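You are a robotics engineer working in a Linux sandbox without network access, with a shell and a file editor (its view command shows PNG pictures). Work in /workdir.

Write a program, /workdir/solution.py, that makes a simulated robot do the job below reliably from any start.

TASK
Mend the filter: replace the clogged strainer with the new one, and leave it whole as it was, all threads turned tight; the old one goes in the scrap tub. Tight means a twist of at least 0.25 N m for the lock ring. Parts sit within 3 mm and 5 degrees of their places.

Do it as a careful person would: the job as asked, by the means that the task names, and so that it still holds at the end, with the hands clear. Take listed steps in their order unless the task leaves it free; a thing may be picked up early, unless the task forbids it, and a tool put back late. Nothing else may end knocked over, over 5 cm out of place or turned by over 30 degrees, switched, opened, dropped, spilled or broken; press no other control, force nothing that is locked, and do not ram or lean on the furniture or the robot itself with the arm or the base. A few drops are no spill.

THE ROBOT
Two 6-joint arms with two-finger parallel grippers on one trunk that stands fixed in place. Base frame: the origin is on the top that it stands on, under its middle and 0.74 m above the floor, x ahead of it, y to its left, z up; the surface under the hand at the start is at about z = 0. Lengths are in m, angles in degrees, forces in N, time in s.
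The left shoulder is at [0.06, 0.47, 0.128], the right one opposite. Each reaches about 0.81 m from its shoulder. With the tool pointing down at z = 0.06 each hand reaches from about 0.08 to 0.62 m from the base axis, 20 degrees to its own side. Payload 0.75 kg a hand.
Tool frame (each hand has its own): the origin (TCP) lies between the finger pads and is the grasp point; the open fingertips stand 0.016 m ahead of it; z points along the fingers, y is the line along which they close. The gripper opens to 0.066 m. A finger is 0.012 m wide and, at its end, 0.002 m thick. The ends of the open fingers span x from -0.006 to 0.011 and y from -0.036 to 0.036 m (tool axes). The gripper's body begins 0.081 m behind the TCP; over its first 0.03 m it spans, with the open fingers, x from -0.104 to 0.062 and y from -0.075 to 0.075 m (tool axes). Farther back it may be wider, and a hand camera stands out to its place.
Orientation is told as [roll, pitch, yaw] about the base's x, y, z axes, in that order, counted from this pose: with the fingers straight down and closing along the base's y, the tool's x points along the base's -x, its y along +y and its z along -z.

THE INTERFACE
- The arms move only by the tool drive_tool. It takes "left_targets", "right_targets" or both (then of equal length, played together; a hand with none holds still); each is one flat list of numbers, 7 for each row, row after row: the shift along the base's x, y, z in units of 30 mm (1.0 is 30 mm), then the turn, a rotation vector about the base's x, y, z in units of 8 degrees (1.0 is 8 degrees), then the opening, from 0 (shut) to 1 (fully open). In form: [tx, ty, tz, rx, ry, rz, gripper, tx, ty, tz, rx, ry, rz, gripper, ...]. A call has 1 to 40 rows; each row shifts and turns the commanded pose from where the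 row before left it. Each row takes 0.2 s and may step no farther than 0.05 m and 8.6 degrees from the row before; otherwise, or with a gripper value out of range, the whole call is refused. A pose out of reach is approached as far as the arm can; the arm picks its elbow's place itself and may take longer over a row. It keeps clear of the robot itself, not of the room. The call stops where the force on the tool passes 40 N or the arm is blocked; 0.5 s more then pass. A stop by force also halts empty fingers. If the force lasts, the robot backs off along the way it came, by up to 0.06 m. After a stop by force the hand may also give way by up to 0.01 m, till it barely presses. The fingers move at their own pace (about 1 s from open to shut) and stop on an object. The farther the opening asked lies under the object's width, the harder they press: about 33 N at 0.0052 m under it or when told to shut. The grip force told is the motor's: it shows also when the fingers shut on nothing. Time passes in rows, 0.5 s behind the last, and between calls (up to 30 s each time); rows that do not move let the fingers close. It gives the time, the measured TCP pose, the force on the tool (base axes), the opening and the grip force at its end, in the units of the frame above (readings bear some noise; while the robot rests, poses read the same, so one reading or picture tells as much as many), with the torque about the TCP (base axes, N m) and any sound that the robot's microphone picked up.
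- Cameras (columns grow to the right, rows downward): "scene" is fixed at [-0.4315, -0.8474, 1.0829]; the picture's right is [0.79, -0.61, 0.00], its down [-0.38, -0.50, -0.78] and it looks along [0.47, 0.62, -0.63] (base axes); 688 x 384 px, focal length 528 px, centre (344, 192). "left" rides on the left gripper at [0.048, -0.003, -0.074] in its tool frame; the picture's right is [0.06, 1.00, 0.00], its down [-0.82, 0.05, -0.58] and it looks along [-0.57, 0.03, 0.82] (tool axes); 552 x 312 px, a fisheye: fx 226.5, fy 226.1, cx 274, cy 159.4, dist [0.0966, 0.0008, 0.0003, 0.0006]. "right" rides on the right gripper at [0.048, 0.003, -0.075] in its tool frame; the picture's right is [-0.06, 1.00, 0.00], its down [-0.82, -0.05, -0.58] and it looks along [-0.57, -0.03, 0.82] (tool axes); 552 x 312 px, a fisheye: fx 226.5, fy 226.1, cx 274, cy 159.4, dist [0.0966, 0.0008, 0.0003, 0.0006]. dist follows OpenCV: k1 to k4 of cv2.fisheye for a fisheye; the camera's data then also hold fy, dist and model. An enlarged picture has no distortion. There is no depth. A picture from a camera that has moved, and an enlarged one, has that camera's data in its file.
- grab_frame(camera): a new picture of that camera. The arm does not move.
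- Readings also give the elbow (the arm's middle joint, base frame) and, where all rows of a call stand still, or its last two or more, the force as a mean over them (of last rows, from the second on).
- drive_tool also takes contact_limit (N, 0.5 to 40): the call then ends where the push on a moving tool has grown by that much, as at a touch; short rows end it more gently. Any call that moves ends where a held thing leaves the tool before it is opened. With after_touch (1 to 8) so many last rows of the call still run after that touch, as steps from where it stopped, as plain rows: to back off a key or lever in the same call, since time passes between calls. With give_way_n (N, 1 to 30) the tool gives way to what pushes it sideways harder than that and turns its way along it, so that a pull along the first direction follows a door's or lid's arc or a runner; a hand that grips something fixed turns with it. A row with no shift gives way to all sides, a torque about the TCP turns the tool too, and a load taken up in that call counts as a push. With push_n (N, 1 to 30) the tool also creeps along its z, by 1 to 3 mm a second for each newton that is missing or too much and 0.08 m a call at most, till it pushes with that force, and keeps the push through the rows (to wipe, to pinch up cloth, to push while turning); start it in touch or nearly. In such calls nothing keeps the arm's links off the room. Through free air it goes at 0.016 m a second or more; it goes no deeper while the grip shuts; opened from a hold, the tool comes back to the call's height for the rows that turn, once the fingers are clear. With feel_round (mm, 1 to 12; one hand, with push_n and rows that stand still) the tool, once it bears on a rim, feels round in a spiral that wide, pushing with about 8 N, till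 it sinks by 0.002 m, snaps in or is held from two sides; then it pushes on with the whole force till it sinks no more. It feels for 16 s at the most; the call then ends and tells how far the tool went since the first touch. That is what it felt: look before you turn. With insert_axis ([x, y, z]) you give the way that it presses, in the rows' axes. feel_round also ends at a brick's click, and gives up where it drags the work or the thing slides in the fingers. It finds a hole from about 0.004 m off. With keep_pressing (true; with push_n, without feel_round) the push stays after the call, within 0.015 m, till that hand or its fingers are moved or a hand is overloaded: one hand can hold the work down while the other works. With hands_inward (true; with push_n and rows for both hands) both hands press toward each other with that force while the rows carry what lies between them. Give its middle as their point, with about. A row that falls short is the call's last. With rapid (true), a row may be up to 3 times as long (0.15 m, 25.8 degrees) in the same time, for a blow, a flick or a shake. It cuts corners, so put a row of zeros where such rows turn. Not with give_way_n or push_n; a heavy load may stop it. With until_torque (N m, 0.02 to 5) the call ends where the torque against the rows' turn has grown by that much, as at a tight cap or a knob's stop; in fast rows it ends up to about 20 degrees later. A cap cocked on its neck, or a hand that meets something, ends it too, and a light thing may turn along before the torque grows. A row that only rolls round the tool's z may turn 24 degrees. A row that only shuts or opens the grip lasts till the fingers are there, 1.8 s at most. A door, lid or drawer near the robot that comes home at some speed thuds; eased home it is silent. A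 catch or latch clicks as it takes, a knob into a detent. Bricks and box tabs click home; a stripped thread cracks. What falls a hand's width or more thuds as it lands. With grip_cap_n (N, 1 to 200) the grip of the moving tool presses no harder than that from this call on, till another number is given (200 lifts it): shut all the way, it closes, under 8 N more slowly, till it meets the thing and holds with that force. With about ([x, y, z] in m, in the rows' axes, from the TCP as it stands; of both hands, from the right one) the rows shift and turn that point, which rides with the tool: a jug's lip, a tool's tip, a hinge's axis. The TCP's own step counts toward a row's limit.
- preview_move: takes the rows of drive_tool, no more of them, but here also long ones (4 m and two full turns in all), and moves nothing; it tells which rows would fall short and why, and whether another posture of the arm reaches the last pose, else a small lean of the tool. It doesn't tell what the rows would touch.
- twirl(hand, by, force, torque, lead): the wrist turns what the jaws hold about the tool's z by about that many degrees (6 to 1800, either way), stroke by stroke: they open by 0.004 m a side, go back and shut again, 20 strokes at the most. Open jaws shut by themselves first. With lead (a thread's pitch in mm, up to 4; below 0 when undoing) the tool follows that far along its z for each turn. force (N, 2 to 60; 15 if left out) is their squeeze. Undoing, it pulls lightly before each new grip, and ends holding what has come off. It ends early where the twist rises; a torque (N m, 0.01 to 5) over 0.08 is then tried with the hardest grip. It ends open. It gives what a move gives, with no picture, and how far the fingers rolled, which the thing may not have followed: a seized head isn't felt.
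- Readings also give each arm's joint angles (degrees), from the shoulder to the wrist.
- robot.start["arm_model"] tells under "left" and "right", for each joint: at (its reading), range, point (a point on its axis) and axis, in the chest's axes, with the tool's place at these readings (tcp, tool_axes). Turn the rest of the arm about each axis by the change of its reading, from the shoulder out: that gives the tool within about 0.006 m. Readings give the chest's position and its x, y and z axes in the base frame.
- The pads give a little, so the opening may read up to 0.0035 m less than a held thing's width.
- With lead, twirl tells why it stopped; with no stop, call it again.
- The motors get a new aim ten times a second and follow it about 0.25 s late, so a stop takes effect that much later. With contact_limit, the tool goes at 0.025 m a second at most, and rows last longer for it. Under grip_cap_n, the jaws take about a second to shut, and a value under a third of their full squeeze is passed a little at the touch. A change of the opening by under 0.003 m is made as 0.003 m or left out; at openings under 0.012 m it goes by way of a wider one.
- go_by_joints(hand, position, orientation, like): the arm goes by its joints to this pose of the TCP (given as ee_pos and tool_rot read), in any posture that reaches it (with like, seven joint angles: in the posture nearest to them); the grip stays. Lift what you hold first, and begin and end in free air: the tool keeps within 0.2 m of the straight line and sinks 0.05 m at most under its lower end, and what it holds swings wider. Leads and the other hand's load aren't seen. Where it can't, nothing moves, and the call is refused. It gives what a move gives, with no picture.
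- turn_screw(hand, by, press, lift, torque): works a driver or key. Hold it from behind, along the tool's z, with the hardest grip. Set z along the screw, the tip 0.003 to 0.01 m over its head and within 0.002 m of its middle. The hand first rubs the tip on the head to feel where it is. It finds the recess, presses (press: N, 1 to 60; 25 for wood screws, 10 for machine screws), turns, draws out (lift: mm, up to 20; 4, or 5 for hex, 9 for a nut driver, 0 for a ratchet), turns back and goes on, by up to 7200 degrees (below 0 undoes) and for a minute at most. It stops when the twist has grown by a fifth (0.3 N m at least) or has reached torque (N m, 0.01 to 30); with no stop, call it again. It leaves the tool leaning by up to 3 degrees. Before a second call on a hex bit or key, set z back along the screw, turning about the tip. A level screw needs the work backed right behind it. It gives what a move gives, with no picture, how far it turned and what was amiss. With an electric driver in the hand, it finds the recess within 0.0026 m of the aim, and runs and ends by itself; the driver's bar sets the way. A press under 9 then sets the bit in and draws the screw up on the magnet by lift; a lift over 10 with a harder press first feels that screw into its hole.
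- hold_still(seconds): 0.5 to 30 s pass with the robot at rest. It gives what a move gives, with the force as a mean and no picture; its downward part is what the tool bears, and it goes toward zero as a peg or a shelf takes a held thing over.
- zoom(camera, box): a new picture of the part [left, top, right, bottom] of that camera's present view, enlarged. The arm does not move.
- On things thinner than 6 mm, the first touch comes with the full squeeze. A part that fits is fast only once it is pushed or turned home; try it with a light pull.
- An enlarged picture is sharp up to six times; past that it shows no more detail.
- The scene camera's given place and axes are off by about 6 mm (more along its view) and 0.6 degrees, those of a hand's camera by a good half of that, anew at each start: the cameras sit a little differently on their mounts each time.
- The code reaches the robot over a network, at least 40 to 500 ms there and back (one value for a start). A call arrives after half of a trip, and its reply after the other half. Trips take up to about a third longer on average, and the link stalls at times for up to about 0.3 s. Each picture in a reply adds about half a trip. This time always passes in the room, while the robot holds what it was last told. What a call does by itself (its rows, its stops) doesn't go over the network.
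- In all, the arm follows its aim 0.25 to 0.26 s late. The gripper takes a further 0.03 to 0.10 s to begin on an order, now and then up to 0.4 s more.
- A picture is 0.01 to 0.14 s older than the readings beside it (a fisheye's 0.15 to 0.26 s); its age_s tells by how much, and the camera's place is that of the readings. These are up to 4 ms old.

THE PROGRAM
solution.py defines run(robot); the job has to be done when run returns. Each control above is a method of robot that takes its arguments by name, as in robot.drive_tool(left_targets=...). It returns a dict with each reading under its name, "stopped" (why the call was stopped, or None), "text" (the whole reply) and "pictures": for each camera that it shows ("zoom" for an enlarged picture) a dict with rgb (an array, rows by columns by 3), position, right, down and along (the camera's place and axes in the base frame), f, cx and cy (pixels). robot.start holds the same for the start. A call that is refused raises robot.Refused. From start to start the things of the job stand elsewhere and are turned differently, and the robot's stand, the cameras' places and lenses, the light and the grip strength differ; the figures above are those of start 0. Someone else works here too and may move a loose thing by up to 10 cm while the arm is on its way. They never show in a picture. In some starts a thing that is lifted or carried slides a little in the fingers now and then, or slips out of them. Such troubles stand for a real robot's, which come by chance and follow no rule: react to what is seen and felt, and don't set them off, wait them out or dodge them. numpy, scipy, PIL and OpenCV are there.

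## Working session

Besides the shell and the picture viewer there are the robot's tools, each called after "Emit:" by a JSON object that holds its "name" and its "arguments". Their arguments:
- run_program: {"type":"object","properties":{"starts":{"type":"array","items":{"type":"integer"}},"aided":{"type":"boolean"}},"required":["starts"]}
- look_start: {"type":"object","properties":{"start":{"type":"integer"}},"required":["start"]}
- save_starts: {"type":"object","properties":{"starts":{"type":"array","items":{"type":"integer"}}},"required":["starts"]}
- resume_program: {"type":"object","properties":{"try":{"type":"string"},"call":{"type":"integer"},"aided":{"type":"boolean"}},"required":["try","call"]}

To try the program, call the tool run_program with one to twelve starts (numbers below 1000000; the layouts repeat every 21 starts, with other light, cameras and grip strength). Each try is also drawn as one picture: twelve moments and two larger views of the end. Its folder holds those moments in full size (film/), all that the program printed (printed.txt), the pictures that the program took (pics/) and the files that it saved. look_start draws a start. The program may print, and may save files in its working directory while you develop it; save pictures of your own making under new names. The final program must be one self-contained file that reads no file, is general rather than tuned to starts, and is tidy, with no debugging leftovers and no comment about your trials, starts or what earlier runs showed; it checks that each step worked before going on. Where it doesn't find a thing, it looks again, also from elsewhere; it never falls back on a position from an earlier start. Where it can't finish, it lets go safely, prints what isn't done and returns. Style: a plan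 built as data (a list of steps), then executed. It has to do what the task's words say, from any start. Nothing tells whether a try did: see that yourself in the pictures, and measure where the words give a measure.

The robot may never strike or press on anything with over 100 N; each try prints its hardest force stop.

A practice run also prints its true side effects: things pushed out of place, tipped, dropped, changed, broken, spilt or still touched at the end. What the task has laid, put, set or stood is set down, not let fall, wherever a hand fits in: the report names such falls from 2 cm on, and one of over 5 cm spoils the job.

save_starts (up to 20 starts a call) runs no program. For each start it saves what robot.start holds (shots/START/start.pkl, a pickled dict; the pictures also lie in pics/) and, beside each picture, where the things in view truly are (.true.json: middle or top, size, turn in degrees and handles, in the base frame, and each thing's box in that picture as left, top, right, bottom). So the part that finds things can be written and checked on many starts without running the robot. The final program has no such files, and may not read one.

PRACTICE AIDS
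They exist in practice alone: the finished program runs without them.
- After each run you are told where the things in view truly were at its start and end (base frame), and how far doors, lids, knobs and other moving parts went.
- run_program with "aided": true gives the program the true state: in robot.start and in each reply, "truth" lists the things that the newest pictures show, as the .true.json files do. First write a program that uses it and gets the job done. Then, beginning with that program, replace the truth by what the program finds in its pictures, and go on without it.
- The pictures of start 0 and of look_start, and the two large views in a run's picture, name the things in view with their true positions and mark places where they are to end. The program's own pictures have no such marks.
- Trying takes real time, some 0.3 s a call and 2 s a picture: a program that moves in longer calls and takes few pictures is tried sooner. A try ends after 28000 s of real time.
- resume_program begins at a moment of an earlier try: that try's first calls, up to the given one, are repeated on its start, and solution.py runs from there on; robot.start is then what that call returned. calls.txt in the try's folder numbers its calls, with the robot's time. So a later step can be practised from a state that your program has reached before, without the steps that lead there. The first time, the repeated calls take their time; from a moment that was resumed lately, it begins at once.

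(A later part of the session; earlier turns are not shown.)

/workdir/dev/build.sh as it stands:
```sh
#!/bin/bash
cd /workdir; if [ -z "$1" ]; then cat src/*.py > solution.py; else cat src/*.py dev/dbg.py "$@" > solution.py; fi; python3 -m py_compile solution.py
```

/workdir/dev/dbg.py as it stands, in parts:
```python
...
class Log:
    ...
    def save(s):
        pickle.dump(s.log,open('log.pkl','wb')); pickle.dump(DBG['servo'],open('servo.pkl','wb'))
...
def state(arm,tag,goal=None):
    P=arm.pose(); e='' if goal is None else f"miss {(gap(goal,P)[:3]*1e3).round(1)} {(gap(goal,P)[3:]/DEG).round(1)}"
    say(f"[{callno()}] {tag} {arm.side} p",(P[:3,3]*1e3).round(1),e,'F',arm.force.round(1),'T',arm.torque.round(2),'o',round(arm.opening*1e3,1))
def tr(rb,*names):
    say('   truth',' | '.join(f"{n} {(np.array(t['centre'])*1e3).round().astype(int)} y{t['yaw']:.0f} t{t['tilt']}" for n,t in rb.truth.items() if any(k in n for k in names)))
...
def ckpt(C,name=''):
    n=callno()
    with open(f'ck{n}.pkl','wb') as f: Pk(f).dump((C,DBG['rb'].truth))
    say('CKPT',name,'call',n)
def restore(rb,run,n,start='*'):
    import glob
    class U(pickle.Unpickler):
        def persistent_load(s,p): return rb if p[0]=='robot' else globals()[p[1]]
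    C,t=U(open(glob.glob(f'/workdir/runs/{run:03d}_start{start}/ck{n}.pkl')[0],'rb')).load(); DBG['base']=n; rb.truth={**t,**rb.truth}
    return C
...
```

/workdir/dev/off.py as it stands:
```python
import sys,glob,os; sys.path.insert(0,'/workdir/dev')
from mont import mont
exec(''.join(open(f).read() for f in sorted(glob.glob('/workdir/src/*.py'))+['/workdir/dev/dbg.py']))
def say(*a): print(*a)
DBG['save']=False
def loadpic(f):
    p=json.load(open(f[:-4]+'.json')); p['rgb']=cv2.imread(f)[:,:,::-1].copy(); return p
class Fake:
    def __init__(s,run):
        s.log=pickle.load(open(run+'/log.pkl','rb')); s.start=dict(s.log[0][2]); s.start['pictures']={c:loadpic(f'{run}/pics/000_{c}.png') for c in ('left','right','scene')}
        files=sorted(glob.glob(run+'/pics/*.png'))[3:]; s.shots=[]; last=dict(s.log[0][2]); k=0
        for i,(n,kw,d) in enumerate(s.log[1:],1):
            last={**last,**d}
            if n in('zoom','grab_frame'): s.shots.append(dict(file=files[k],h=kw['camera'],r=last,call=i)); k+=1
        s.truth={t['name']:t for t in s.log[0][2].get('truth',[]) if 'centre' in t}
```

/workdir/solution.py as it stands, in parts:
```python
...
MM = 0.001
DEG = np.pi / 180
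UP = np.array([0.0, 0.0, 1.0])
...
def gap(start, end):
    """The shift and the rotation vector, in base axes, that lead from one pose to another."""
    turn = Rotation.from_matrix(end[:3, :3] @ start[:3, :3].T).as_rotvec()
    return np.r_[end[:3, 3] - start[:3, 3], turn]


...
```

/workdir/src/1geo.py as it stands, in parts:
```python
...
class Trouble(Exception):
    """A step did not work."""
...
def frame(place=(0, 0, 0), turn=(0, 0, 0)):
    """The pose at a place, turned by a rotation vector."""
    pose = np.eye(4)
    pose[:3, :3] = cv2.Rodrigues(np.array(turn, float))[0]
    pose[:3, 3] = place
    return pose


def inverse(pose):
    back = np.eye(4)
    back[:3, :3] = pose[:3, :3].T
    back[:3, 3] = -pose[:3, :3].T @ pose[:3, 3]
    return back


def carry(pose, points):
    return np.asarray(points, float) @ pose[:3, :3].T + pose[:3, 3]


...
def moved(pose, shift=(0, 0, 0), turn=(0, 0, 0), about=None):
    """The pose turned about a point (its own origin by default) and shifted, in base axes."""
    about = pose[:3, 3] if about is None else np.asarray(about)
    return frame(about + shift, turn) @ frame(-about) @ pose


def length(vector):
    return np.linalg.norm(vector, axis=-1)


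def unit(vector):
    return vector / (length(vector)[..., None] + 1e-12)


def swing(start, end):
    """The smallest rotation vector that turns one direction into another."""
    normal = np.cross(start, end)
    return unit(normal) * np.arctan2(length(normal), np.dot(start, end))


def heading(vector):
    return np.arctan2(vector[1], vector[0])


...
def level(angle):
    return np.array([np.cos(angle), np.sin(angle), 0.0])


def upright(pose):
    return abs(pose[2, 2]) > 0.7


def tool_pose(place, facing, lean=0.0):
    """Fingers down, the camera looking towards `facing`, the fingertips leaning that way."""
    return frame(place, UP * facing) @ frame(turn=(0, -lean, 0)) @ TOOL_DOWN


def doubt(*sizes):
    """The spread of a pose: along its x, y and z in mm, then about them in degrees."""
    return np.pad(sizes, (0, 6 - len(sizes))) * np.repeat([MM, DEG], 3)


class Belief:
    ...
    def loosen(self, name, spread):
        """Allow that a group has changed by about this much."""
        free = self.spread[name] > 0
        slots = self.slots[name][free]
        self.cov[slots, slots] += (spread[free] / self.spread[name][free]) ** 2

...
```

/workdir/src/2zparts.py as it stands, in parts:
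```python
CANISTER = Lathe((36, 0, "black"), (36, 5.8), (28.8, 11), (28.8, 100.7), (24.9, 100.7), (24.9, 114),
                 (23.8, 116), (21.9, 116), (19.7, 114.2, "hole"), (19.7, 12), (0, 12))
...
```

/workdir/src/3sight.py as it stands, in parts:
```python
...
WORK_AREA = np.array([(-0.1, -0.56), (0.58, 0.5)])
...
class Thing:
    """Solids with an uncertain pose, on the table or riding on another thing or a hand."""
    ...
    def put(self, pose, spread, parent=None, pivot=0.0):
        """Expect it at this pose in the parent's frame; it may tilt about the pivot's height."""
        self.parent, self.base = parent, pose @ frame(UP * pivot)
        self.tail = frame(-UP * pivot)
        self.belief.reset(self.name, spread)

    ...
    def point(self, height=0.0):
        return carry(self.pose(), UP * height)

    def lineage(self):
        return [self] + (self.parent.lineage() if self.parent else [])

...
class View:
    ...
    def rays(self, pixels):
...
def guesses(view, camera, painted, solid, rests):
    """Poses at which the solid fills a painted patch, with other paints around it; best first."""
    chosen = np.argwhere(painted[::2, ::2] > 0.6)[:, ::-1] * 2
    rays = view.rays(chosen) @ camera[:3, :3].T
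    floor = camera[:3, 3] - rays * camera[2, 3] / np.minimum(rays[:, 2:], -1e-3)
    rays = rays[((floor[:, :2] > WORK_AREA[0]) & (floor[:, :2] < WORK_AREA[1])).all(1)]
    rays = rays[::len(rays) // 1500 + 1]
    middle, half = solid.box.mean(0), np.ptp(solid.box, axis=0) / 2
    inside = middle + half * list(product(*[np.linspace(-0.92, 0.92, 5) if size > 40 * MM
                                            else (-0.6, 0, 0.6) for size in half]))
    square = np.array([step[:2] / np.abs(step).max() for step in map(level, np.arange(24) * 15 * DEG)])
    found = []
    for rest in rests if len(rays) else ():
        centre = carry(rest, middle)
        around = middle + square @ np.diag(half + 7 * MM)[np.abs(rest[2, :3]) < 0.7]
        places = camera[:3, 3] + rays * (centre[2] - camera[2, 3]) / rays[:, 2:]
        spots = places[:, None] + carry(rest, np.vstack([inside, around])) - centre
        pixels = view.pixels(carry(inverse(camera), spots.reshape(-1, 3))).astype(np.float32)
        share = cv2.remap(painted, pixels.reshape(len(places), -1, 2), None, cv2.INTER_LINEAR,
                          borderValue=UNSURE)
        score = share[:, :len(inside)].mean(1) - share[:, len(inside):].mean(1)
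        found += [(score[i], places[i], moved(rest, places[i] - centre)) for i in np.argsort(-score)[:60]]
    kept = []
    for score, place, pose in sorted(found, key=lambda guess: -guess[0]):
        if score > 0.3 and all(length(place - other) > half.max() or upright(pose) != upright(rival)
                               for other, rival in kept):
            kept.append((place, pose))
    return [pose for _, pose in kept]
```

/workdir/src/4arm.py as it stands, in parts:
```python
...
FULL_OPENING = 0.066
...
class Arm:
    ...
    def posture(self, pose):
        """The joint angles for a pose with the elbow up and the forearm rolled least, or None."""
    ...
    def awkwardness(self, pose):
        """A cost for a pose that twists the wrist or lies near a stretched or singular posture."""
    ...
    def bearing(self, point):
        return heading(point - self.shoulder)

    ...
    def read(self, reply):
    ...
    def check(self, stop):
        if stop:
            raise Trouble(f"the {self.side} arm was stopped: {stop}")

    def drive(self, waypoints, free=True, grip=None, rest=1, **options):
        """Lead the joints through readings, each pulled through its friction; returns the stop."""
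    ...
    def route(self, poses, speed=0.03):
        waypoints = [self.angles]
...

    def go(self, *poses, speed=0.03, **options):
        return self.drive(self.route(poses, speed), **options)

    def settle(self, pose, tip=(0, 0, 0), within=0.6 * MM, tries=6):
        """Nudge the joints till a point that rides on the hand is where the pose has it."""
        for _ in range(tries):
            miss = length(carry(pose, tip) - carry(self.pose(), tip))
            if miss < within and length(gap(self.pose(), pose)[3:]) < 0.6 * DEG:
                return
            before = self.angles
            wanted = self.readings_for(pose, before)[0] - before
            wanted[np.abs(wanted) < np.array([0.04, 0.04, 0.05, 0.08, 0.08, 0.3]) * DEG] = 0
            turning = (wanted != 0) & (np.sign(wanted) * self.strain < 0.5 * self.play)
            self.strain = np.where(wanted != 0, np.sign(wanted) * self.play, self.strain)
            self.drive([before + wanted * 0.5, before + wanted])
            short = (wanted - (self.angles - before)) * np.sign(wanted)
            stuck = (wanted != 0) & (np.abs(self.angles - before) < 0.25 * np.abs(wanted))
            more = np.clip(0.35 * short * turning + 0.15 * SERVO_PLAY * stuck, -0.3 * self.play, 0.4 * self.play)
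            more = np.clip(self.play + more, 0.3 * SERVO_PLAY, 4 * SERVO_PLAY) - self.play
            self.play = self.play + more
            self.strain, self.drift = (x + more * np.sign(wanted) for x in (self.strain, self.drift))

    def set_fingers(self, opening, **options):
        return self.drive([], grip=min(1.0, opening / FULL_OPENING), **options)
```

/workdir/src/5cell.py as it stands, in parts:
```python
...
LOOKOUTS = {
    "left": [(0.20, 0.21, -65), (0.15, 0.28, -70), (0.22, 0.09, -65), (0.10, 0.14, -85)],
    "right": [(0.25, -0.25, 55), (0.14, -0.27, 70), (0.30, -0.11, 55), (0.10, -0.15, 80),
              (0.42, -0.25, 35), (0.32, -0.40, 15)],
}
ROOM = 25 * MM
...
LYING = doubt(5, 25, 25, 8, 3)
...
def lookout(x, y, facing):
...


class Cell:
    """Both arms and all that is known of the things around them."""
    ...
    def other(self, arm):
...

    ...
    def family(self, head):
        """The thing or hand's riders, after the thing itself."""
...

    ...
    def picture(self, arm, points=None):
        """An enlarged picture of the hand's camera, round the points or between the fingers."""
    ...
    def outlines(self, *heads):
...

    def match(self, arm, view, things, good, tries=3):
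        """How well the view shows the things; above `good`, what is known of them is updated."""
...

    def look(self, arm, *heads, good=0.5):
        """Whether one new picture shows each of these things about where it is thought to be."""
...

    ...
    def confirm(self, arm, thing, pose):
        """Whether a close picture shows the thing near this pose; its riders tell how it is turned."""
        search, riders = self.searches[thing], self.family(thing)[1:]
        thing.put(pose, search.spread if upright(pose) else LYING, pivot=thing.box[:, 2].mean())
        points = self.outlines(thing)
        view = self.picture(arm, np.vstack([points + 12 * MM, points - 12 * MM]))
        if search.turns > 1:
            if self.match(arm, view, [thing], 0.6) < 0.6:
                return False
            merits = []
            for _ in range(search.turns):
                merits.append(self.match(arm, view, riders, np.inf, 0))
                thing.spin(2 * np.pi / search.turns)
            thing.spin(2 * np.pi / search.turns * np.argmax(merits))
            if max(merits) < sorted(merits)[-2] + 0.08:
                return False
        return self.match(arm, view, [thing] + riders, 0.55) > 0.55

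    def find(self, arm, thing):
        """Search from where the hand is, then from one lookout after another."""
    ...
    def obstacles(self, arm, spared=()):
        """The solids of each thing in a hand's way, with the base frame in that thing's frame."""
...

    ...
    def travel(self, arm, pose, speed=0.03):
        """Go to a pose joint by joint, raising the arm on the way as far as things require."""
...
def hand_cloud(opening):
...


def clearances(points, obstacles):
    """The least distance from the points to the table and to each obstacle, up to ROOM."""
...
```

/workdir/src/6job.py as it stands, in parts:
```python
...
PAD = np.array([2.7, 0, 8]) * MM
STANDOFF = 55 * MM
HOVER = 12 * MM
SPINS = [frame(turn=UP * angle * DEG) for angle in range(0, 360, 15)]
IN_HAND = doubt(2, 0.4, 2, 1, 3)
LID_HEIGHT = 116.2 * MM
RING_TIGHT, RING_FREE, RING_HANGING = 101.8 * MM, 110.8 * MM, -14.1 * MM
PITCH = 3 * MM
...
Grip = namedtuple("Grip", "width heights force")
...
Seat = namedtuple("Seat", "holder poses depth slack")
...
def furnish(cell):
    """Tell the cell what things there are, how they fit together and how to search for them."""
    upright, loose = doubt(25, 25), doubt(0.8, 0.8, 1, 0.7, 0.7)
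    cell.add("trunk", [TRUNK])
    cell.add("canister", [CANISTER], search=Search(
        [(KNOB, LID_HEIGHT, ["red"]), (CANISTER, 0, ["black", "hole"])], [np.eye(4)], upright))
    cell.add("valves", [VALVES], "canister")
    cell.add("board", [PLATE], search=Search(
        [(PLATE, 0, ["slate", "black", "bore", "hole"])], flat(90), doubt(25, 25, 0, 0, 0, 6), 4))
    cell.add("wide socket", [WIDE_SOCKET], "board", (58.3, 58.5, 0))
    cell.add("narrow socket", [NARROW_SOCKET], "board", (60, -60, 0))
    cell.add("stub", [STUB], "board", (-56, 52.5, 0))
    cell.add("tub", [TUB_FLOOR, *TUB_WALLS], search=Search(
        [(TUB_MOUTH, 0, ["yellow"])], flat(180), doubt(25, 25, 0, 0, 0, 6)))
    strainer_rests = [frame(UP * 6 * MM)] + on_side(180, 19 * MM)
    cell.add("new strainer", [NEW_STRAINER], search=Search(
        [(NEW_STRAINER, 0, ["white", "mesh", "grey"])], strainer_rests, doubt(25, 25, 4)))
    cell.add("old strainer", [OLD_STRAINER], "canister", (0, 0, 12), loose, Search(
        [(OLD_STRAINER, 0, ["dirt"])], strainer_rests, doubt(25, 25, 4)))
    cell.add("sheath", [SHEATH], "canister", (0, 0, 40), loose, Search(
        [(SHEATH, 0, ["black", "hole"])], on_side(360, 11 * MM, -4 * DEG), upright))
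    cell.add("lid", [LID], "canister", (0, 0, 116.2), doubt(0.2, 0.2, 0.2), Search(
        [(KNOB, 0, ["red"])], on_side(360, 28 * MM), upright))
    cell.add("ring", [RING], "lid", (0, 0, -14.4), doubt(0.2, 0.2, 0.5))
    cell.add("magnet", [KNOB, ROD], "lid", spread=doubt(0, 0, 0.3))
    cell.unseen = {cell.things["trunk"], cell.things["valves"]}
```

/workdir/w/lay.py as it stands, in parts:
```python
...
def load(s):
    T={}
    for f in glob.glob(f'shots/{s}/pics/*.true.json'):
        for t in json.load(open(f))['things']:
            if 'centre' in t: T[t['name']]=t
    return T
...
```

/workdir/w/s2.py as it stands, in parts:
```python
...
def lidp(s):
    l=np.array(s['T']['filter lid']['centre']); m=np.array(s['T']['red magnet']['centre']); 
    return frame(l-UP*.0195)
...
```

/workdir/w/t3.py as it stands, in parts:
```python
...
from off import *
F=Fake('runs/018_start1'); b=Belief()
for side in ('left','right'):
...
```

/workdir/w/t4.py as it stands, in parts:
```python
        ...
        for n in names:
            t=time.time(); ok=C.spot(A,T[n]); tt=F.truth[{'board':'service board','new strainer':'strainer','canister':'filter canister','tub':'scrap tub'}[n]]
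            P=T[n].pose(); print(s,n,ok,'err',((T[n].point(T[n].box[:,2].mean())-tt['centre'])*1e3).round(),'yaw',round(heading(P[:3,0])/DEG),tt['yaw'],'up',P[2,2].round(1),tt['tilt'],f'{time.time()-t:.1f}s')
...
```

View /workdir/w/b.png

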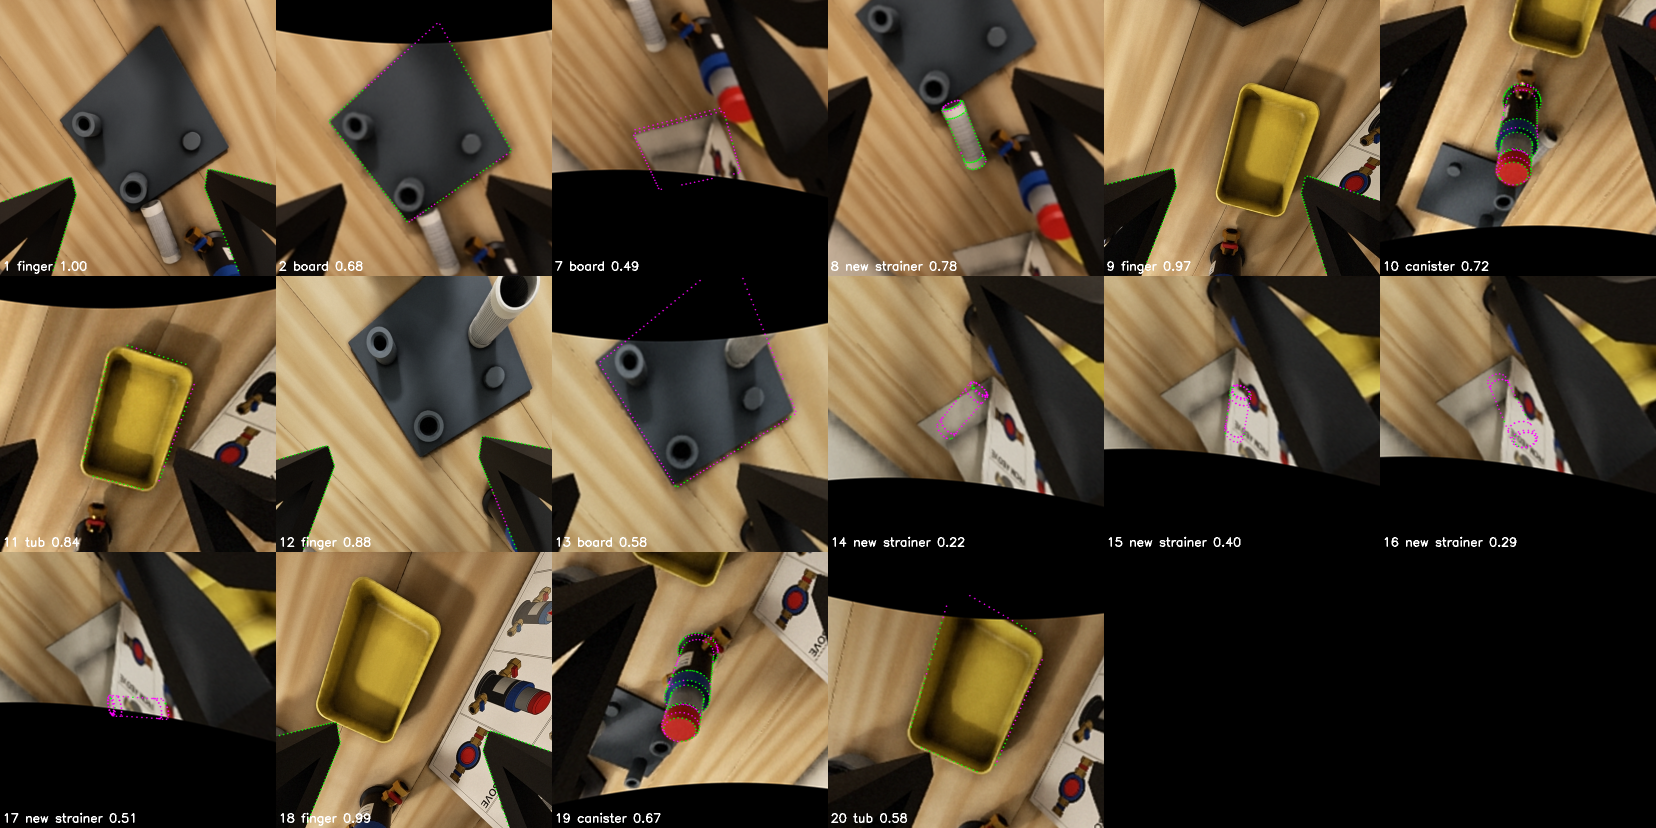

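```bash
cd /workdir && python3 - <<'E'
s=open('src/3sight.py').read()
s=s.replace("    rays = rays[((floor[:, :2] > WORK_AREA[0]) & (floor[:, :2] < WORK_AREA[1])).all(1)]","    rays = rays[((floor[:, :2] > WORK_AREA[0]) & (floor[:, :2] < WORK_AREA[1])).all(1) & (rays[:, 2] < -0.55)]")
open('src/3sight.py','w').write(s)
s=open('src/5cell.py').read()
s=s.replace("return self.match(arm, view, [thing] + riders, 0.55) > 0.55","return self.match(arm, view, [thing] + riders, 0.58) > 0.58")
open('src/5cell.py','w').write(s)
s=open('src/4arm.py').read()
s=s.replace("        return self.drive(self.route(poses, speed), **options)","        self.check(self.drive(self.route(poses, speed), **options))")
s=s.replace("            self.drive([before + wanted * 0.5, before + wanted])","            self.check(self.drive([before + wanted * 0.5, before + wanted]))")
s=s.replace("        return self.drive([], grip=min(1.0, opening / FULL_OPENING), **options)","        self.drive([], grip=min(1.0, opening / FULL_OPENING), **options)")
open('src/4arm.py','w').write(s)
E
cat >> src/6job.py <<'E'


def grasp_pose(height, lean):
    """The tool in a part's frame, its pads at this height of the part's axis."""
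    return tool_pose(UP * height, 0.0, lean * DEG) @ frame(-PAD)


def backed(tool, way=STANDOFF):
    return tool @ frame(-UP * way)


def end_for_end(part):
    return frame(UP * part.box[:, 2].max(), (0, np.pi, 0))


GRIPS = {
    "lid": Grip(43 * MM, [31 * MM], 20),
    "sheath": Grip(24.5 * MM, [107 * MM], 15),
    "old strainer": Grip(36.7 * MM, [115 * MM], 18),
    "new strainer": Grip(36.7 * MM, [115 * MM], 18),
}
LEANS = {25: 0.0, 35: 0.3, 15: 0.3, 5: 1.0, 75: 1.0, 85: 1.2, 65: 1.5, 50: 2.0}
TUB_POSES = [frame(UP * 25 * MM, UP * angle) @ frame(turn=(0, 90 * DEG, 0)) @ frame(-UP * 66 * MM)
             for angle in (0, np.pi)]
SEATS = {
    ("lid", "canister"): Seat("canister", [frame(UP * LID_HEIGHT)], 100 * MM, 3 * MM),
    ("sheath", "canister"): Seat("canister", [frame(UP * 40 * MM)], 92 * MM, 3 * MM),
    ("old strainer", "canister"): Seat("canister", [frame(UP * 12 * MM)], 104 * MM, 3 * MM),
    ("new strainer", "canister"): Seat("canister", [frame(UP * 12 * MM)], 104 * MM, 3 * MM),
    ("lid", "narrow socket"): Seat("narrow socket", [frame(UP * 75.2 * MM)], 45 * MM, 8 * MM),
    ("sheath", "wide socket"): Seat("wide socket", [frame(UP * 9 * MM)], 45 * MM, 8 * MM),
    ("old strainer", "tub"): Seat("tub", TUB_POSES, 50 * MM, 45 * MM),
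}


class Job:
    """The actions that the plan is made of; each one looks before it acts and checks afterwards."""

    def __init__(self, robot):
        self.cell = Cell(robot)
        furnish(self.cell)
        self.things, self.left, self.right = self.cell.things, *self.cell.arms.values()
        self.canister, self.ring = self.things["canister"], self.things["ring"]
        self.seats = {name: SEATS[name, "canister"] for name in ("lid", "sheath", "old strainer")}

    def survey(self, side, *names):
        arm = self.cell.arms[side]
        for place in LOOKOUTS[side]:
            self.cell.travel(arm, lookout(*place))
            if self.cell.match(arm, self.cell.picture(arm), arm.fingers, 0.7, 8) > 0.7:
                break
        else:
            raise Trouble(f"the {side} camera does not show its own fingers")
        for name in names:
            self.cell.find(arm, self.things[name])

    # Choosing how to hold

    def station(self, arm, grasp, poses, depth, opening, part, holder=None):
        """The cost and the pose of the handiest way round to have a held part at one of the poses."""
        options = []
        for pose in poses:
            for spin in SPINS:
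                tool = pose @ spin @ grasp
                stops = [backed(tool), tool, moved(tool, UP * depth)]
                options.append((max(arm.awkwardness(stop) for stop in stops), pose @ spin, stops))
        hand, load = hand_cloud(opening), carry(inverse(part.pose()), self.cell.outlines(part))
        own = self.cell.family(part)
        fitting = own + (self.cell.family(holder) + holder.lineage() if holder else [])
        around_hand, around_load = self.cell.obstacles(arm, own), self.cell.obstacles(arm, fitting)
        best = np.inf, None
        for cost, pose, (off, on, up) in sorted(options, key=lambda option: option[0]):
            if cost >= best[0]:
                break
            hands = np.vstack([carry(tool, hand) for tool in (off, backed(on, STANDOFF / 2), on, up)])
            gaps = clearances(hands, around_hand)
            if holder:
                loads = np.vstack([carry(pose, load) + UP * rise for rise in (0, depth / 2, depth)])
                gaps = np.r_[gaps, clearances(loads, around_load)[1:]]
            cost += (((ROOM - gaps) / (10 * MM)) ** 2).sum() if gaps.min() > 0.5 * MM else np.inf
            best = min(best, (cost, pose), key=lambda option: option[0])
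        return best

    def seat_station(self, arm, grasp, part, seat):
        holder = self.things[seat.holder]
        poses = [holder.pose() @ pose @ frame() for pose in seat.poses]
        poses = [moved(pose, UP * RELEASE) for pose in poses]
        opening = GRIPS[part.name].width + PLAY
        return self.station(arm, grasp, poses, seat.depth + HOVER, opening, part, holder)

    def depth_of(self, part):
        """How far a part must rise from where it is to be free."""
        seat = self.seats.get(part.name)
        return seat.depth + HOVER if seat else 50 * MM

    def choose_grasp(self, arm, part, seat):
        """The tool in the part's frame that suits best both where the part is and where it goes."""
        grip, best = GRIPS[part.name], (np.inf, None, None)
        ends = [np.eye(4)] + [end_for_end(part)] * (part.name.endswith("strainer") and not upright(part.pose()))
        for (lean, cost), height in product(LEANS.items(), grip.heights):
            grasp = grasp_pose(height, lean)
            if cost < best[0]:
                cost += self.seat_station(arm, grasp, part, seat)[0]
            for end in ends if cost < best[0] else ():
                more, pose = self.station(arm, grasp, [part.pose() @ end], self.depth_of(part),
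                                          grip.width + PLAY, part)
                if cost + more < best[0]:
                    best = cost + more, inverse(part.pose()) @ pose @ grasp, grasp
        if best[1] is None:
            raise Trouble(f"no way to hold the {part.name}")
        return best[1:]

    # Taking hold

    def expect(self, arm, *things):
        """Look at things close by; one that is not where it should be is searched for."""
        for thing in things:
            if not self.cell.look(arm, thing):
                self.cell.find(arm, thing)
                raise Trouble(f"the {thing.name} had moved")

    def reach(self, arm, thing, grasp, opening):
        """Bring the open fingers round a thing, to a pose in its frame."""
        head = thing.lineage()[-1]
        self.cell.travel(arm, backed(thing.pose() @ grasp))
        arm.set_fingers(opening)
        self.expect(arm, head)
        for way in (STANDOFF, 25 * MM, 0.0):
            if way < STANDOFF or length(gap(arm.pose(), backed(thing.pose() @ grasp))[:3]) > 5 * MM:
                arm.go(backed(thing.pose() @ grasp, way), speed=0.015)
                self.expect(arm, head)
            if way < STANDOFF:
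                arm.settle(backed(thing.pose() @ grasp, way), PAD, within=1 * MM, tries=3)

    def clasp(self, arm, width, force):
        arm.set_fingers(0.0, grip_cap_n=force)
        if not -4 * MM < arm.opening - width < 2.5 * MM:
            raise Trouble(f"the {arm.side} fingers did not close on a width of {width / MM:.0f} mm")

    def let_go(self, arm, opening):
        arm.set_fingers(opening)
        arm.go(backed(arm.pose()), speed=0.015)

    def take(self, arm, part, seat):
        """Pick a part up and lift it clear."""
        grip, depth = GRIPS[part.name], self.depth_of(part)
        in_part, in_turned_part = self.choose_grasp(arm, part, seat)
        self.reach(arm, part, in_part, grip.width + PLAY)
        self.clasp(arm, grip.width, grip.force)
        held = inverse(arm.pose()) @ part.pose() @ in_part @ inverse(in_turned_part)
        height = carry(in_turned_part, PAD)[2]
        axis, middle = held[:3, 2], carry(held, UP * height) * (1, 0, 1)
        flat_in_hand = moved(frame(middle) @ frame(turn=Rotation.from_matrix(held[:3, :3]).as_rotvec()),
                             turn=swing(axis, unit(axis * (1, 0, 1))))
        part.put(flat_in_hand @ frame(-UP * height), IN_HAND, arm, height)
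        self.seats[part.name] = None
        start = arm.pose()
        arm.go(moved(start, UP * 15 * MM), speed=0.008, free=False)
        if part.name == "lid":
            self.ring.put(frame(UP * RING_HANGING), doubt(0.3, 0.3, 0.5), part)
        arm.go(moved(start, UP * depth), speed=0.015, free=False)

    # Setting down

    def watch(self, arm, part, holder):
        """Measure a held part and what it goes into, from the other hand too at the canister."""
        self.cell.belief.loosen(part.name, IN_HAND / 3)
        self.cell.look(arm, part, holder)
        if holder is self.canister:
            self.cell.look(self.cell.other(arm), holder, part)

    def set_down(self, arm, part, seat):
        holder = self.things[seat.holder]
        head = holder.lineage()[-1]
        pose = self.seat_station(arm, inverse(part.pose()) @ arm.pose(), part, seat)[1]
        if pose is None:
            raise Trouble(f"no way to bring the {part.name} to the {holder.name}")
        seated = inverse(holder.pose()) @ moved(pose, -UP * RELEASE)

        def tool_at(rise):
            return moved(holder.pose() @ seated, UP * rise) @ inverse(part.pose()) @ arm.pose()

        tip = UP * self.cell.outlines(part).dot(part.pose()[:3, 2]).min() - UP * part.point().dot(part.pose()[:3, 2])
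        self.cell.travel(arm, tool_at(seat.depth + HOVER + 5 * MM))
        self.cell.belief.loosen(part.name, IN_HAND)
        self.watch(arm, part, head)
        for rise in (seat.depth + 5 * MM, seat.depth - 8 * MM, 22 * MM, RELEASE):
            free = rise > seat.depth
            arm.go(tool_at(rise), speed=0.01, free=free)
            for _ in range(3 if free else 1):
                self.watch(arm, part, head)
                state(arm, f"rise {rise / MM:.0f}", tool_at(rise))
                arm.settle(tool_at(rise), carry(inverse(arm.pose()) @ part.pose(), tip), 1 * MM, 3 if free else 1)
        arm.set_fingers(GRIPS[part.name].width + PLAY)
        part.put(seated, doubt(1, 1, 1.5, 1, 1) if upright(seated) else LYING / 3, holder, part.box[:, 2].mean())
        self.seats[part.name] = seat
        if part.name == "lid" and holder is self.canister:
            self.ring.put(frame(UP * (RING_FREE - LID_HEIGHT)), doubt(0.5, 0.5, 2), part)
        arm.go(backed(arm.pose()), speed=0.015)
        self.expect(arm, head)

    def move(self, side, name, holder):
        arm, part, seat = self.cell.arms[side], self.things[name], SEATS[name, holder]
        if part.parent is not arm:
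            from_canister = part.parent is self.canister
            self.take(arm, part, seat)
            if from_canister and arm is self.right:
                self.watch(arm, part, self.canister)
        self.set_down(arm, part, seat)

    def stand_by(self, side):
        """Bring a hand to where its camera has a side view of the canister's mouth."""
        arm, mouth = self.cell.arms[side], self.canister.point(0.17)
        facing = arm.bearing(mouth)
        self.cell.travel(arm, tool_pose(mouth - 0.11 * level(facing), facing, 70 * DEG))
        arm.set_fingers(FULL_OPENING)
        self.expect(arm, self.canister)

    def withdraw(self, side):
        self.cell.travel(self.cell.arms[side], lookout(*LOOKOUTS[side][0]))

    # The lock ring

    def hold_canister(self):
        arm, grasp = self.right, grasp_pose(83 * MM, 85) @ frame(UP * 2 * MM)
        body = Thing(self.cell.belief, "body", [CANISTER])
        body.pose = self.canister.pose
        pose = self.station(arm, grasp, [self.canister.pose()], 0.0, FULL_OPENING, self.canister)[1]
        if pose is None:
            raise Trouble("no room to hold the canister")
        self.reach(arm, self.canister, inverse(self.canister.pose()) @ pose @ grasp, FULL_OPENING)
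        self.clasp(arm, 57.6 * MM, 200)

    def ring_height(self):
        return (inverse(self.canister.pose()) @ self.ring.pose())[2, 3]

    def over_ring(self, facing, rise=0.0):
        return tool_pose(self.canister.point(self.ring_height() + 22 * MM + rise), facing)

    def stroke_ends(self):
        """Two facings between which the turning hand keeps its camera off the holding hand."""
        clockwise = heading(-self.right.pose()[:3, 2]) + 48 * DEG
        return clockwise, min(clockwise + 140 * DEG, self.left.bearing(self.canister.point()) + 155 * DEG)

    def straddle_ring(self, facing):
        grasp = inverse(self.canister.pose()) @ self.over_ring(facing)
        self.reach(self.left, self.canister, grasp, FULL_OPENING)

    def stroke(self, start, end, speed=0.03, **options):
        """Grip the ring facing one way, turn it to face another and let go; returns any stop."""
        arm = self.left
        arm.go(self.over_ring(start))
        self.cell.belief.loosen("ring", doubt(0, 0, 1))
        self.expect(arm, self.canister)
        arm.settle(self.over_ring(start), within=1 * MM, tries=2)
        self.clasp(arm, 58.7 * MM, 200)
        state(arm, "gripped", self.over_ring(start))
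        goal = moved(arm.pose(), UP * PITCH * (end - start) / (2 * np.pi)) @ frame(turn=-UP * (end - start))
        stop = arm.drive(arm.route([goal], speed), free=False, **options)
        state(arm, f"turned, ring {self.ring_height() / MM:.1f}", goal)
        arm.set_fingers(FULL_OPENING)
        return stop

    def undo_ring(self):
        self.hold_canister()
        low, high = self.stroke_ends()
        self.straddle_ring(low)
        turned = 0.0
        while turned < 3.7 * 2 * np.pi:
            self.left.check(self.stroke(low, high))
            turned += high - low
        self.left.go(self.over_ring(low))
        self.let_go(self.left, FULL_OPENING)
        self.let_go(self.right, FULL_OPENING)

    def tighten_ring(self):
        self.hold_canister()
        low, high = self.stroke_ends()
        self.straddle_ring(low)
        for _ in range(14):
            if self.stroke(high, low, 0.015, until_torque=0.45):
                break
        self.left.go(self.over_ring(low))
        self.let_go(self.left, FULL_OPENING)
        self.let_go(self.right, FULL_OPENING)


RELEASE = 2 * MM
PLAY = 18 * MM

PLAN = [
    ("find the board and the new strainer", Job.survey, "right", "board", "new strainer"),
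    ("find the filter and the tub", Job.survey, "left", "canister", "tub"),
    ("undo the lock ring", Job.undo_ring),
    ("watch the canister's mouth", Job.stand_by, "left"),
    ("park the lid with its ring and magnet", Job.move, "right", "lid", "narrow socket"),
    ("park the sheath", Job.move, "right", "sheath", "wide socket"),
    ("lay the clogged strainer in the tub", Job.move, "left", "old strainer", "tub"),
    ("watch the canister's mouth", Job.stand_by, "left"),
    ("put the new strainer in", Job.move, "right", "new strainer", "canister"),
    ("put the sheath back", Job.move, "right", "sheath", "canister"),
    ("put the lid back", Job.move, "right", "lid", "canister"),
    ("tighten the lock ring", Job.tighten_ring),
    ("clear the left hand", Job.withdraw, "left"),
    ("clear the right hand", Job.withdraw, "right"),
]
E
cat > dev/full.py <<'E'
RESUME=None   # (run, call, start)
STOP=99
def run(robot):
    rb=Log(robot); DBG['rb']=rb
    try:
        if RESUME: J,first=restore(rb,*RESUME)
        else: J,first=Job(rb),0
        for i,(title,action,*args) in list(enumerate(PLAN))[first:STOP]:
            say('==',i,title,'t',rb.log[-1][2].get('time_s')); ckpt((J,i))
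            action(J,*args); tr(rb,'canister','lid','ring','magnet','strainer')
        ckpt((J,STOP))
    except Exception: say(traceback.format_exc())
    finally: rb.save()
E
cat > w/t6.py <<'E'
import sys; sys.path.insert(0,'dev'); sys.path.insert(0,'w')
from off import *
def load(s):
    T={}
    for f in glob.glob(f'shots/{s}/pics/*.true.json'):
        for t in json.load(open(f))['things']:
            if 'centre' in t: T[t['name']]=t
    return T
F=Fake('runs/018_start1')
def desc(A,tool): 
    q=A.posture(tool); return f"f{np.degrees(heading(tool[:3,1]))-90:.0f} l{np.degrees(np.arccos(-tool[2,2])):.0f}"
for s in map(int,sys.argv[1:]):
    T=load(s); J=Job(F); C=J.cell; th=J.things; C.missing=set(); t0=time.time()
    c=T.get('filter canister',T.get('red magnet')); th['canister'].put(frame([*c['centre'][:2],0]),doubt(1,1))
    b=T['service board']; th['board'].put(frame([*b['centre'][:2],0],UP*(b['yaw']+90)*DEG),doubt(1,1))
    b=T['scrap tub']; th['tub'].put(frame([*b['centre'][:2],0],UP*(b['yaw'])*DEG),doubt(1,1))
    b=T['strainer']; th['new strainer'].put(frame(b['centre'],UP*(b['yaw']+90)*DEG)@frame(turn=(0,b['tilt']*DEG,0))@frame(-UP*.06),doubt(1,1))
    out=[]
    cost,p=J.station(J.right,grasp_pose(.083,85),[th['canister'].pose()],0,.066,th['canister']); out.append(f"hold {cost:.1f} {desc(J.right,p@grasp_pose(.083,85)) if p is not None else ''}")
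    out.append(f"turn {J.left.awkwardness(tool_pose(th['canister'].point(.18),J.left.bearing(th['canister'].point()))):.1f}")
    for title,act,*a in PLAN:
        if act is Job.move:
            A,part,seat=C.arms[a[0]],th[a[1]],SEATS[a[1],a[2]]
            try:
                g,g0=J.choose_grasp(A,part,seat); cost,p=J.seat_station(A,g0,part,seat)
                out.append(f"{a[1][:3]} {desc(A,part.pose()@g)}>{desc(A,p@g0)} {cost:.0f}")
            except Trouble as e: out.append(f'{a[1]} NONE')
            part.put(seat.poses[0],doubt(1,1),th[seat.holder]); J.seats[part.name]=seat
            if a[1]=='lid': J.ring.put(frame(UP*(RING_HANGING if a[2]!='canister' else -.0054)),doubt(1),part)
    print(s,' | '.join(out),f'{time.time()-t0:.1f}s')
E
python3 w/t6.py 0 1 2 3 4 5 6 7 8 9 10 11 12 13 14 15 16 17 18 19
```

```text
0 hold 3.3 f75 l85 | turn 0.0 | lid f90 l15>f37 l15 0 | she f90 l25>f52 l25 0 | old f-75 l85>f-95 l5 3 | new f77 l15>f90 l15 4 | she f52 l25>f90 l25 3 | lid f37 l15>f90 l15 2 2.2s
1 hold 0.1 f75 l85 | turn 0.0 | lid f75 l35>f39 l35 0 | she f75 l35>f39 l35 0 | old f-60 l85>f-81 l5 4 | new f-185 l5>f75 l85 3 | she f39 l35>f75 l35 3 | lid f39 l35>f75 l35 3 2.1s
2 hold 0.1 f60 l85 | turn 0.0 | lid f60 l35>f38 l35 0 | she f60 l35>f38 l35 0 | old f-75 l85>f-94 l5 3 | new f36 l25>f60 l25 5 | she f38 l35>f60 l35 3 | lid f38 l35>f60 l35 3 1.8s
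3 hold 0.8 f75 l85 | turn 0.0 | lid f75 l25>f39 l25 0 | she f75 l25>f69 l25 0 | old f-60 l85>f-82 l5 3 | new f38 l25>f75 l25 4 | she f69 l25>f75 l25 3 | lid f39 l25>f75 l25 3 1.5s
4 hold 0.5 f60 l85 | turn 0.0 | lid f75 l25>f39 l25 0 | she f75 l25>f54 l25 0 | old f-75 l85>f-105 l5 3 | new f46 l25>f75 l25 4 | she f54 l25>f75 l25 3 | lid f39 l25>f75 l25 3 1.8s
5 hold 0.1 f75 l85 | turn 0.0 | lid f75 l35>f24 l35 1 | she f75 l35>f54 l35 0 | old f-60 l85>f-81 l5 3 | new f40 l35>f75 l35 4 | she f54 l35>f75 l35 3 | lid f39 l35>f75 l35 3 1.6s
6 hold 0.9 f90 l85 | turn 0.0 | lid f75 l15>f54 l15 0 | she f75 l25>f69 l25 0 | old f-75 l85>f-89 l5 3 | new f42 l15>f75 l15 4 | she f69 l25>f75 l25 3 | lid f54 l15>f75 l15 3 1.7s
7 hold 0.0 f60 l85 | turn 3.0 | lid f60 l25>f34 l25 0 | she f60 l25>f49 l25 0 | old f-75 l85>f-83 l5 3 | new f11 l15>f60 l15 4 | she f49 l25>f60 l25 3 | lid f34 l25>f60 l25 3 2.0s
8 hold 0.2 f60 l85 | turn 0.0 | lid f75 l35>f26 l35 0 | she f75 l35>f41 l35 0 | old f-60 l85>f-108 l5 3 | new f54 l35>f75 l35 4 | she f41 l35>f75 l35 3 | lid f26 l35>f75 l35 3 1.8s
9 hold 0.1 f75 l85 | turn 0.0 | lid f75 l35>f36 l35 0 | she f75 l35>f6 l35 2 | old f-60 l85>f-85 l5 3 | new f47 l35>f75 l35 4 | she f36 l35>f75 l35 3 | lid f36 l35>f75 l35 3 1.9s
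10 hold 1.8 f90 l85 | turn 0.0 | lid f75 l15>f66 l15 0 | she f75 l25>f51 l25 0 | old f-75 l85>f-88 l5 3 | new f86 l15>f75 l15 4 | she f51 l25>f75 l25 3 | lid f66 l15>f75 l15 2 2.2s
11 hold 0.0 f75 l85 | turn 0.0 | lid f75 l25>f44 l25 0 | she f75 l15>f59 l15 2 | old f-75 l85>f-98 l5 3 | new f66 l25>f75 l25 4 | she f59 l25>f75 l25 3 | lid f44 l25>f75 l25 3 2.6s
12 hold 0.0 f75 l85 | turn 0.0 | lid f75 l25>f43 l25 0 | she f75 l25>f58 l25 0 | old f-75 l85>f-85 l5 5 | new f-183 l5>f75 l85 3 | she f58 l25>f75 l25 3 | lid f43 l25>f75 l25 3 1.9s
13 hold 1.3 f75 l85 | turn 0.0 | lid f75 l15>f39 l15 0 | she f75 l25>f69 l25 0 | old f-75 l85>f-97 l5 3 | new f-229 l15>f75 l15 4 | she f69 l25>f75 l25 3 | lid f39 l15>f75 l15 2 2.2s
14 hold 0.4 f75 l85 | turn 0.0 | lid f60 l35>f43 l35 0 | she f60 l35>f58 l35 0 | old f-60 l85>f-72 l5 3 | new f75 l35>f60 l35 4 | she f58 l35>f60 l35 3 | lid f43 l35>f60 l35 3 1.5s
15 hold 0.1 f75 l85 | turn 0.0 | lid f75 l35>f36 l35 0 | she f75 l35>f51 l35 0 | old f-60 l85>f84 l5 4 | new f9 l5>f75 l85 3 | she f51 l35>f75 l35 3 | lid f36 l35>f75 l35 3 2.1s
16 hold 0.4 f60 l85 | turn 0.0 | lid f75 l25>f31 l25 0 | she f75 l15>f-14 l15 7 | old f-60 l85>f-83 l5 3 | new f5 l15>f75 l15 4 | she f46 l25>f75 l25 3 | lid f31 l25>f75 l25 3 2.9s
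17 hold 0.4 f60 l85 | turn 0.0 | lid f75 l25>f28 l25 0 | she f75 l25>f43 l25 0 | old f-60 l85>f-115 l5 3 | new f58 l25>f75 l25 4 | she f43 l25>f75 l25 3 | lid f28 l25>f75 l25 3 2.0s
18 hold 0.2 f60 l85 | turn 0.0 | lid f75 l25>f31 l25 0 | she f75 l25>f46 l25 0 | old f-60 l85>f-79 l5 3 | new strainer NONE | she f46 l25>f75 l25 3 | lid f31 l25>f75 l25 3 2.4s
19 hold 0.6 f90 l85 | turn 0.0 | lid f75 l25>f36 l25 0 | she f75 l25>f51 l25 0 | old f-75 l85>f-84 l5 4 | new f-255 l25>f75 l25 4 | she f51 l25>f75 l25 3 | lid f36 l25>f75 l25 3 1.6s
```

```bash
cd /workdir && dev/build.sh dev/full.py
```

```text
(no output)
```

Emit:
{"name": "run_program", "arguments": {"starts": [0,5,12], "aided": true}}

```text
start 0: the program ran to its end; ended at 28 s after 27 calls; force stops 0; side effects: none; picture: runs/019_start0/film.png
truly, at the start (base frame, m): filter canister middle [0.129, 0.023, 0.058], turned -78.0 degrees; strainer middle [0.145, -0.233, 0.069], turned -163.0 degrees; filter lid middle [0.129, 0.023, 0.136], turned -78.0 degrees; lock ring middle [0.129, 0.023, 0.112], turned -78.0 degrees; red magnet middle [0.129, 0.023, 0.111], turned -78.0 degrees; scrap tub top [0.116, 0.257, 0.004], turned -95.0 degrees; leaflet middle [0.365, 0.337, 0.133], turned -90.0 degrees; plug middle [0.542, -0.71, 0.134], turned -90.0 degrees; scrap tub middle [0.116, 0.257, 0.025], turned -95.0 degrees; service board middle [0.165, -0.25, 0.027], turned -98.0 degrees
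truly, at the end (base frame, m): filter canister middle [0.129, 0.023, 0.058], turned -78.0 degrees; strainer middle [0.145, -0.233, 0.069], turned -163.0 degrees; filter lid middle [0.129, 0.023, 0.136], turned -78.0 degrees; lock ring middle [0.129, 0.023, 0.112], turned -78.0 degrees; red magnet middle [0.129, 0.023, 0.111], turned -78.0 degrees; scrap tub top [0.116, 0.257, 0.004], turned -95.0 degrees; leaflet middle [0.365, 0.337, 0.133], turned -90.0 degrees; service board middle [0.165, -0.25, 0.027], turned -98.0 degrees; scrap tub middle [0.116, 0.257, 0.025], turned -95.0 degrees

start 5: the program ran to its end; ended at 17 s after 18 calls; force stops 0; side effects: none; picture: runs/019_start5/film.png
truly, at the start (base frame, m): filter canister middle [0.281, 0.09, 0.058], turned -99.0 degrees; strainer middle [0.261, -0.259, 0.069], turned -50.0 degrees; filter lid middle [0.281, 0.09, 0.136], turned -99.0 degrees; lock ring middle [0.281, 0.09, 0.112], turned -99.0 degrees; red magnet middle [0.281, 0.09, 0.111], turned -99.0 degrees; scrap tub top [0.27, 0.314, 0.004], turned -81.0 degrees; leaflet middle [0.516, 0.407, 0.133], turned -75.0 degrees; scrap tub middle [0.27, 0.314, 0.025], turned -81.0 degrees; service board middle [0.292, -0.228, 0.027], turned -81.0 degrees
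truly, at the end (base frame, m): filter canister middle [0.281, 0.09, 0.058], turned -99.0 degrees; strainer middle [0.261, -0.259, 0.069], turned -50.0 degrees; filter lid middle [0.281, 0.09, 0.136], turned -99.0 degrees; lock ring middle [0.281, 0.09, 0.112], turned -99.0 degrees; red magnet middle [0.281, 0.09, 0.111], turned -99.0 degrees; scrap tub top [0.27, 0.314, 0.004], turned -81.0 degrees; service board middle [0.292, -0.228, 0.027], turned -81.0 degrees; scrap tub middle [0.27, 0.314, 0.025], turned -81.0 degrees; leaflet middle [0.516, 0.407, 0.133], turned -75.0 degrees

start 12: the program ran to its end; ended at 19 s after 18 calls; force stops 0; side effects: none; picture: runs/019_start12/film.png
truly, at the start (base frame, m): filter canister middle [0.186, 0.079, 0.058], turned -86.0 degrees; strainer middle [0.032, -0.245, 0.019], turned -93.0 degrees; filter lid middle [0.186, 0.079, 0.136], turned -86.0 degrees; lock ring middle [0.186, 0.079, 0.112], turned -86.0 degrees; red magnet middle [0.186, 0.079, 0.111], turned -86.0 degrees; scrap tub top [0.163, 0.283, 0.004], turned -85.0 degrees; leaflet middle [0.425, 0.358, 0.133], turned -96.0 degrees; scrap tub middle [0.163, 0.283, 0.025], turned -85.0 degrees; service board middle [0.217, -0.235, 0.027], turned -92.0 degrees; plug middle [0.592, -0.66, 0.134], turned -90.0 degrees
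truly, at the end (base frame, m): filter canister middle [0.186, 0.079, 0.058], turned -86.0 degrees; strainer middle [0.032, -0.245, 0.019], turned -93.0 degrees; filter lid middle [0.186, 0.079, 0.136], turned -86.0 degrees; lock ring middle [0.186, 0.079, 0.112], turned -86.0 degrees; red magnet middle [0.186, 0.079, 0.111], turned -86.0 degrees; scrap tub top [0.163, 0.283, 0.004], turned -85.0 degrees; scrap tub middle [0.163, 0.283, 0.025], turned -85.0 degrees; service board middle [0.217, -0.235, 0.027], turned -92.0 degrees; leaflet middle [0.425, 0.358, 0.133], turned -96.0 degrees
```

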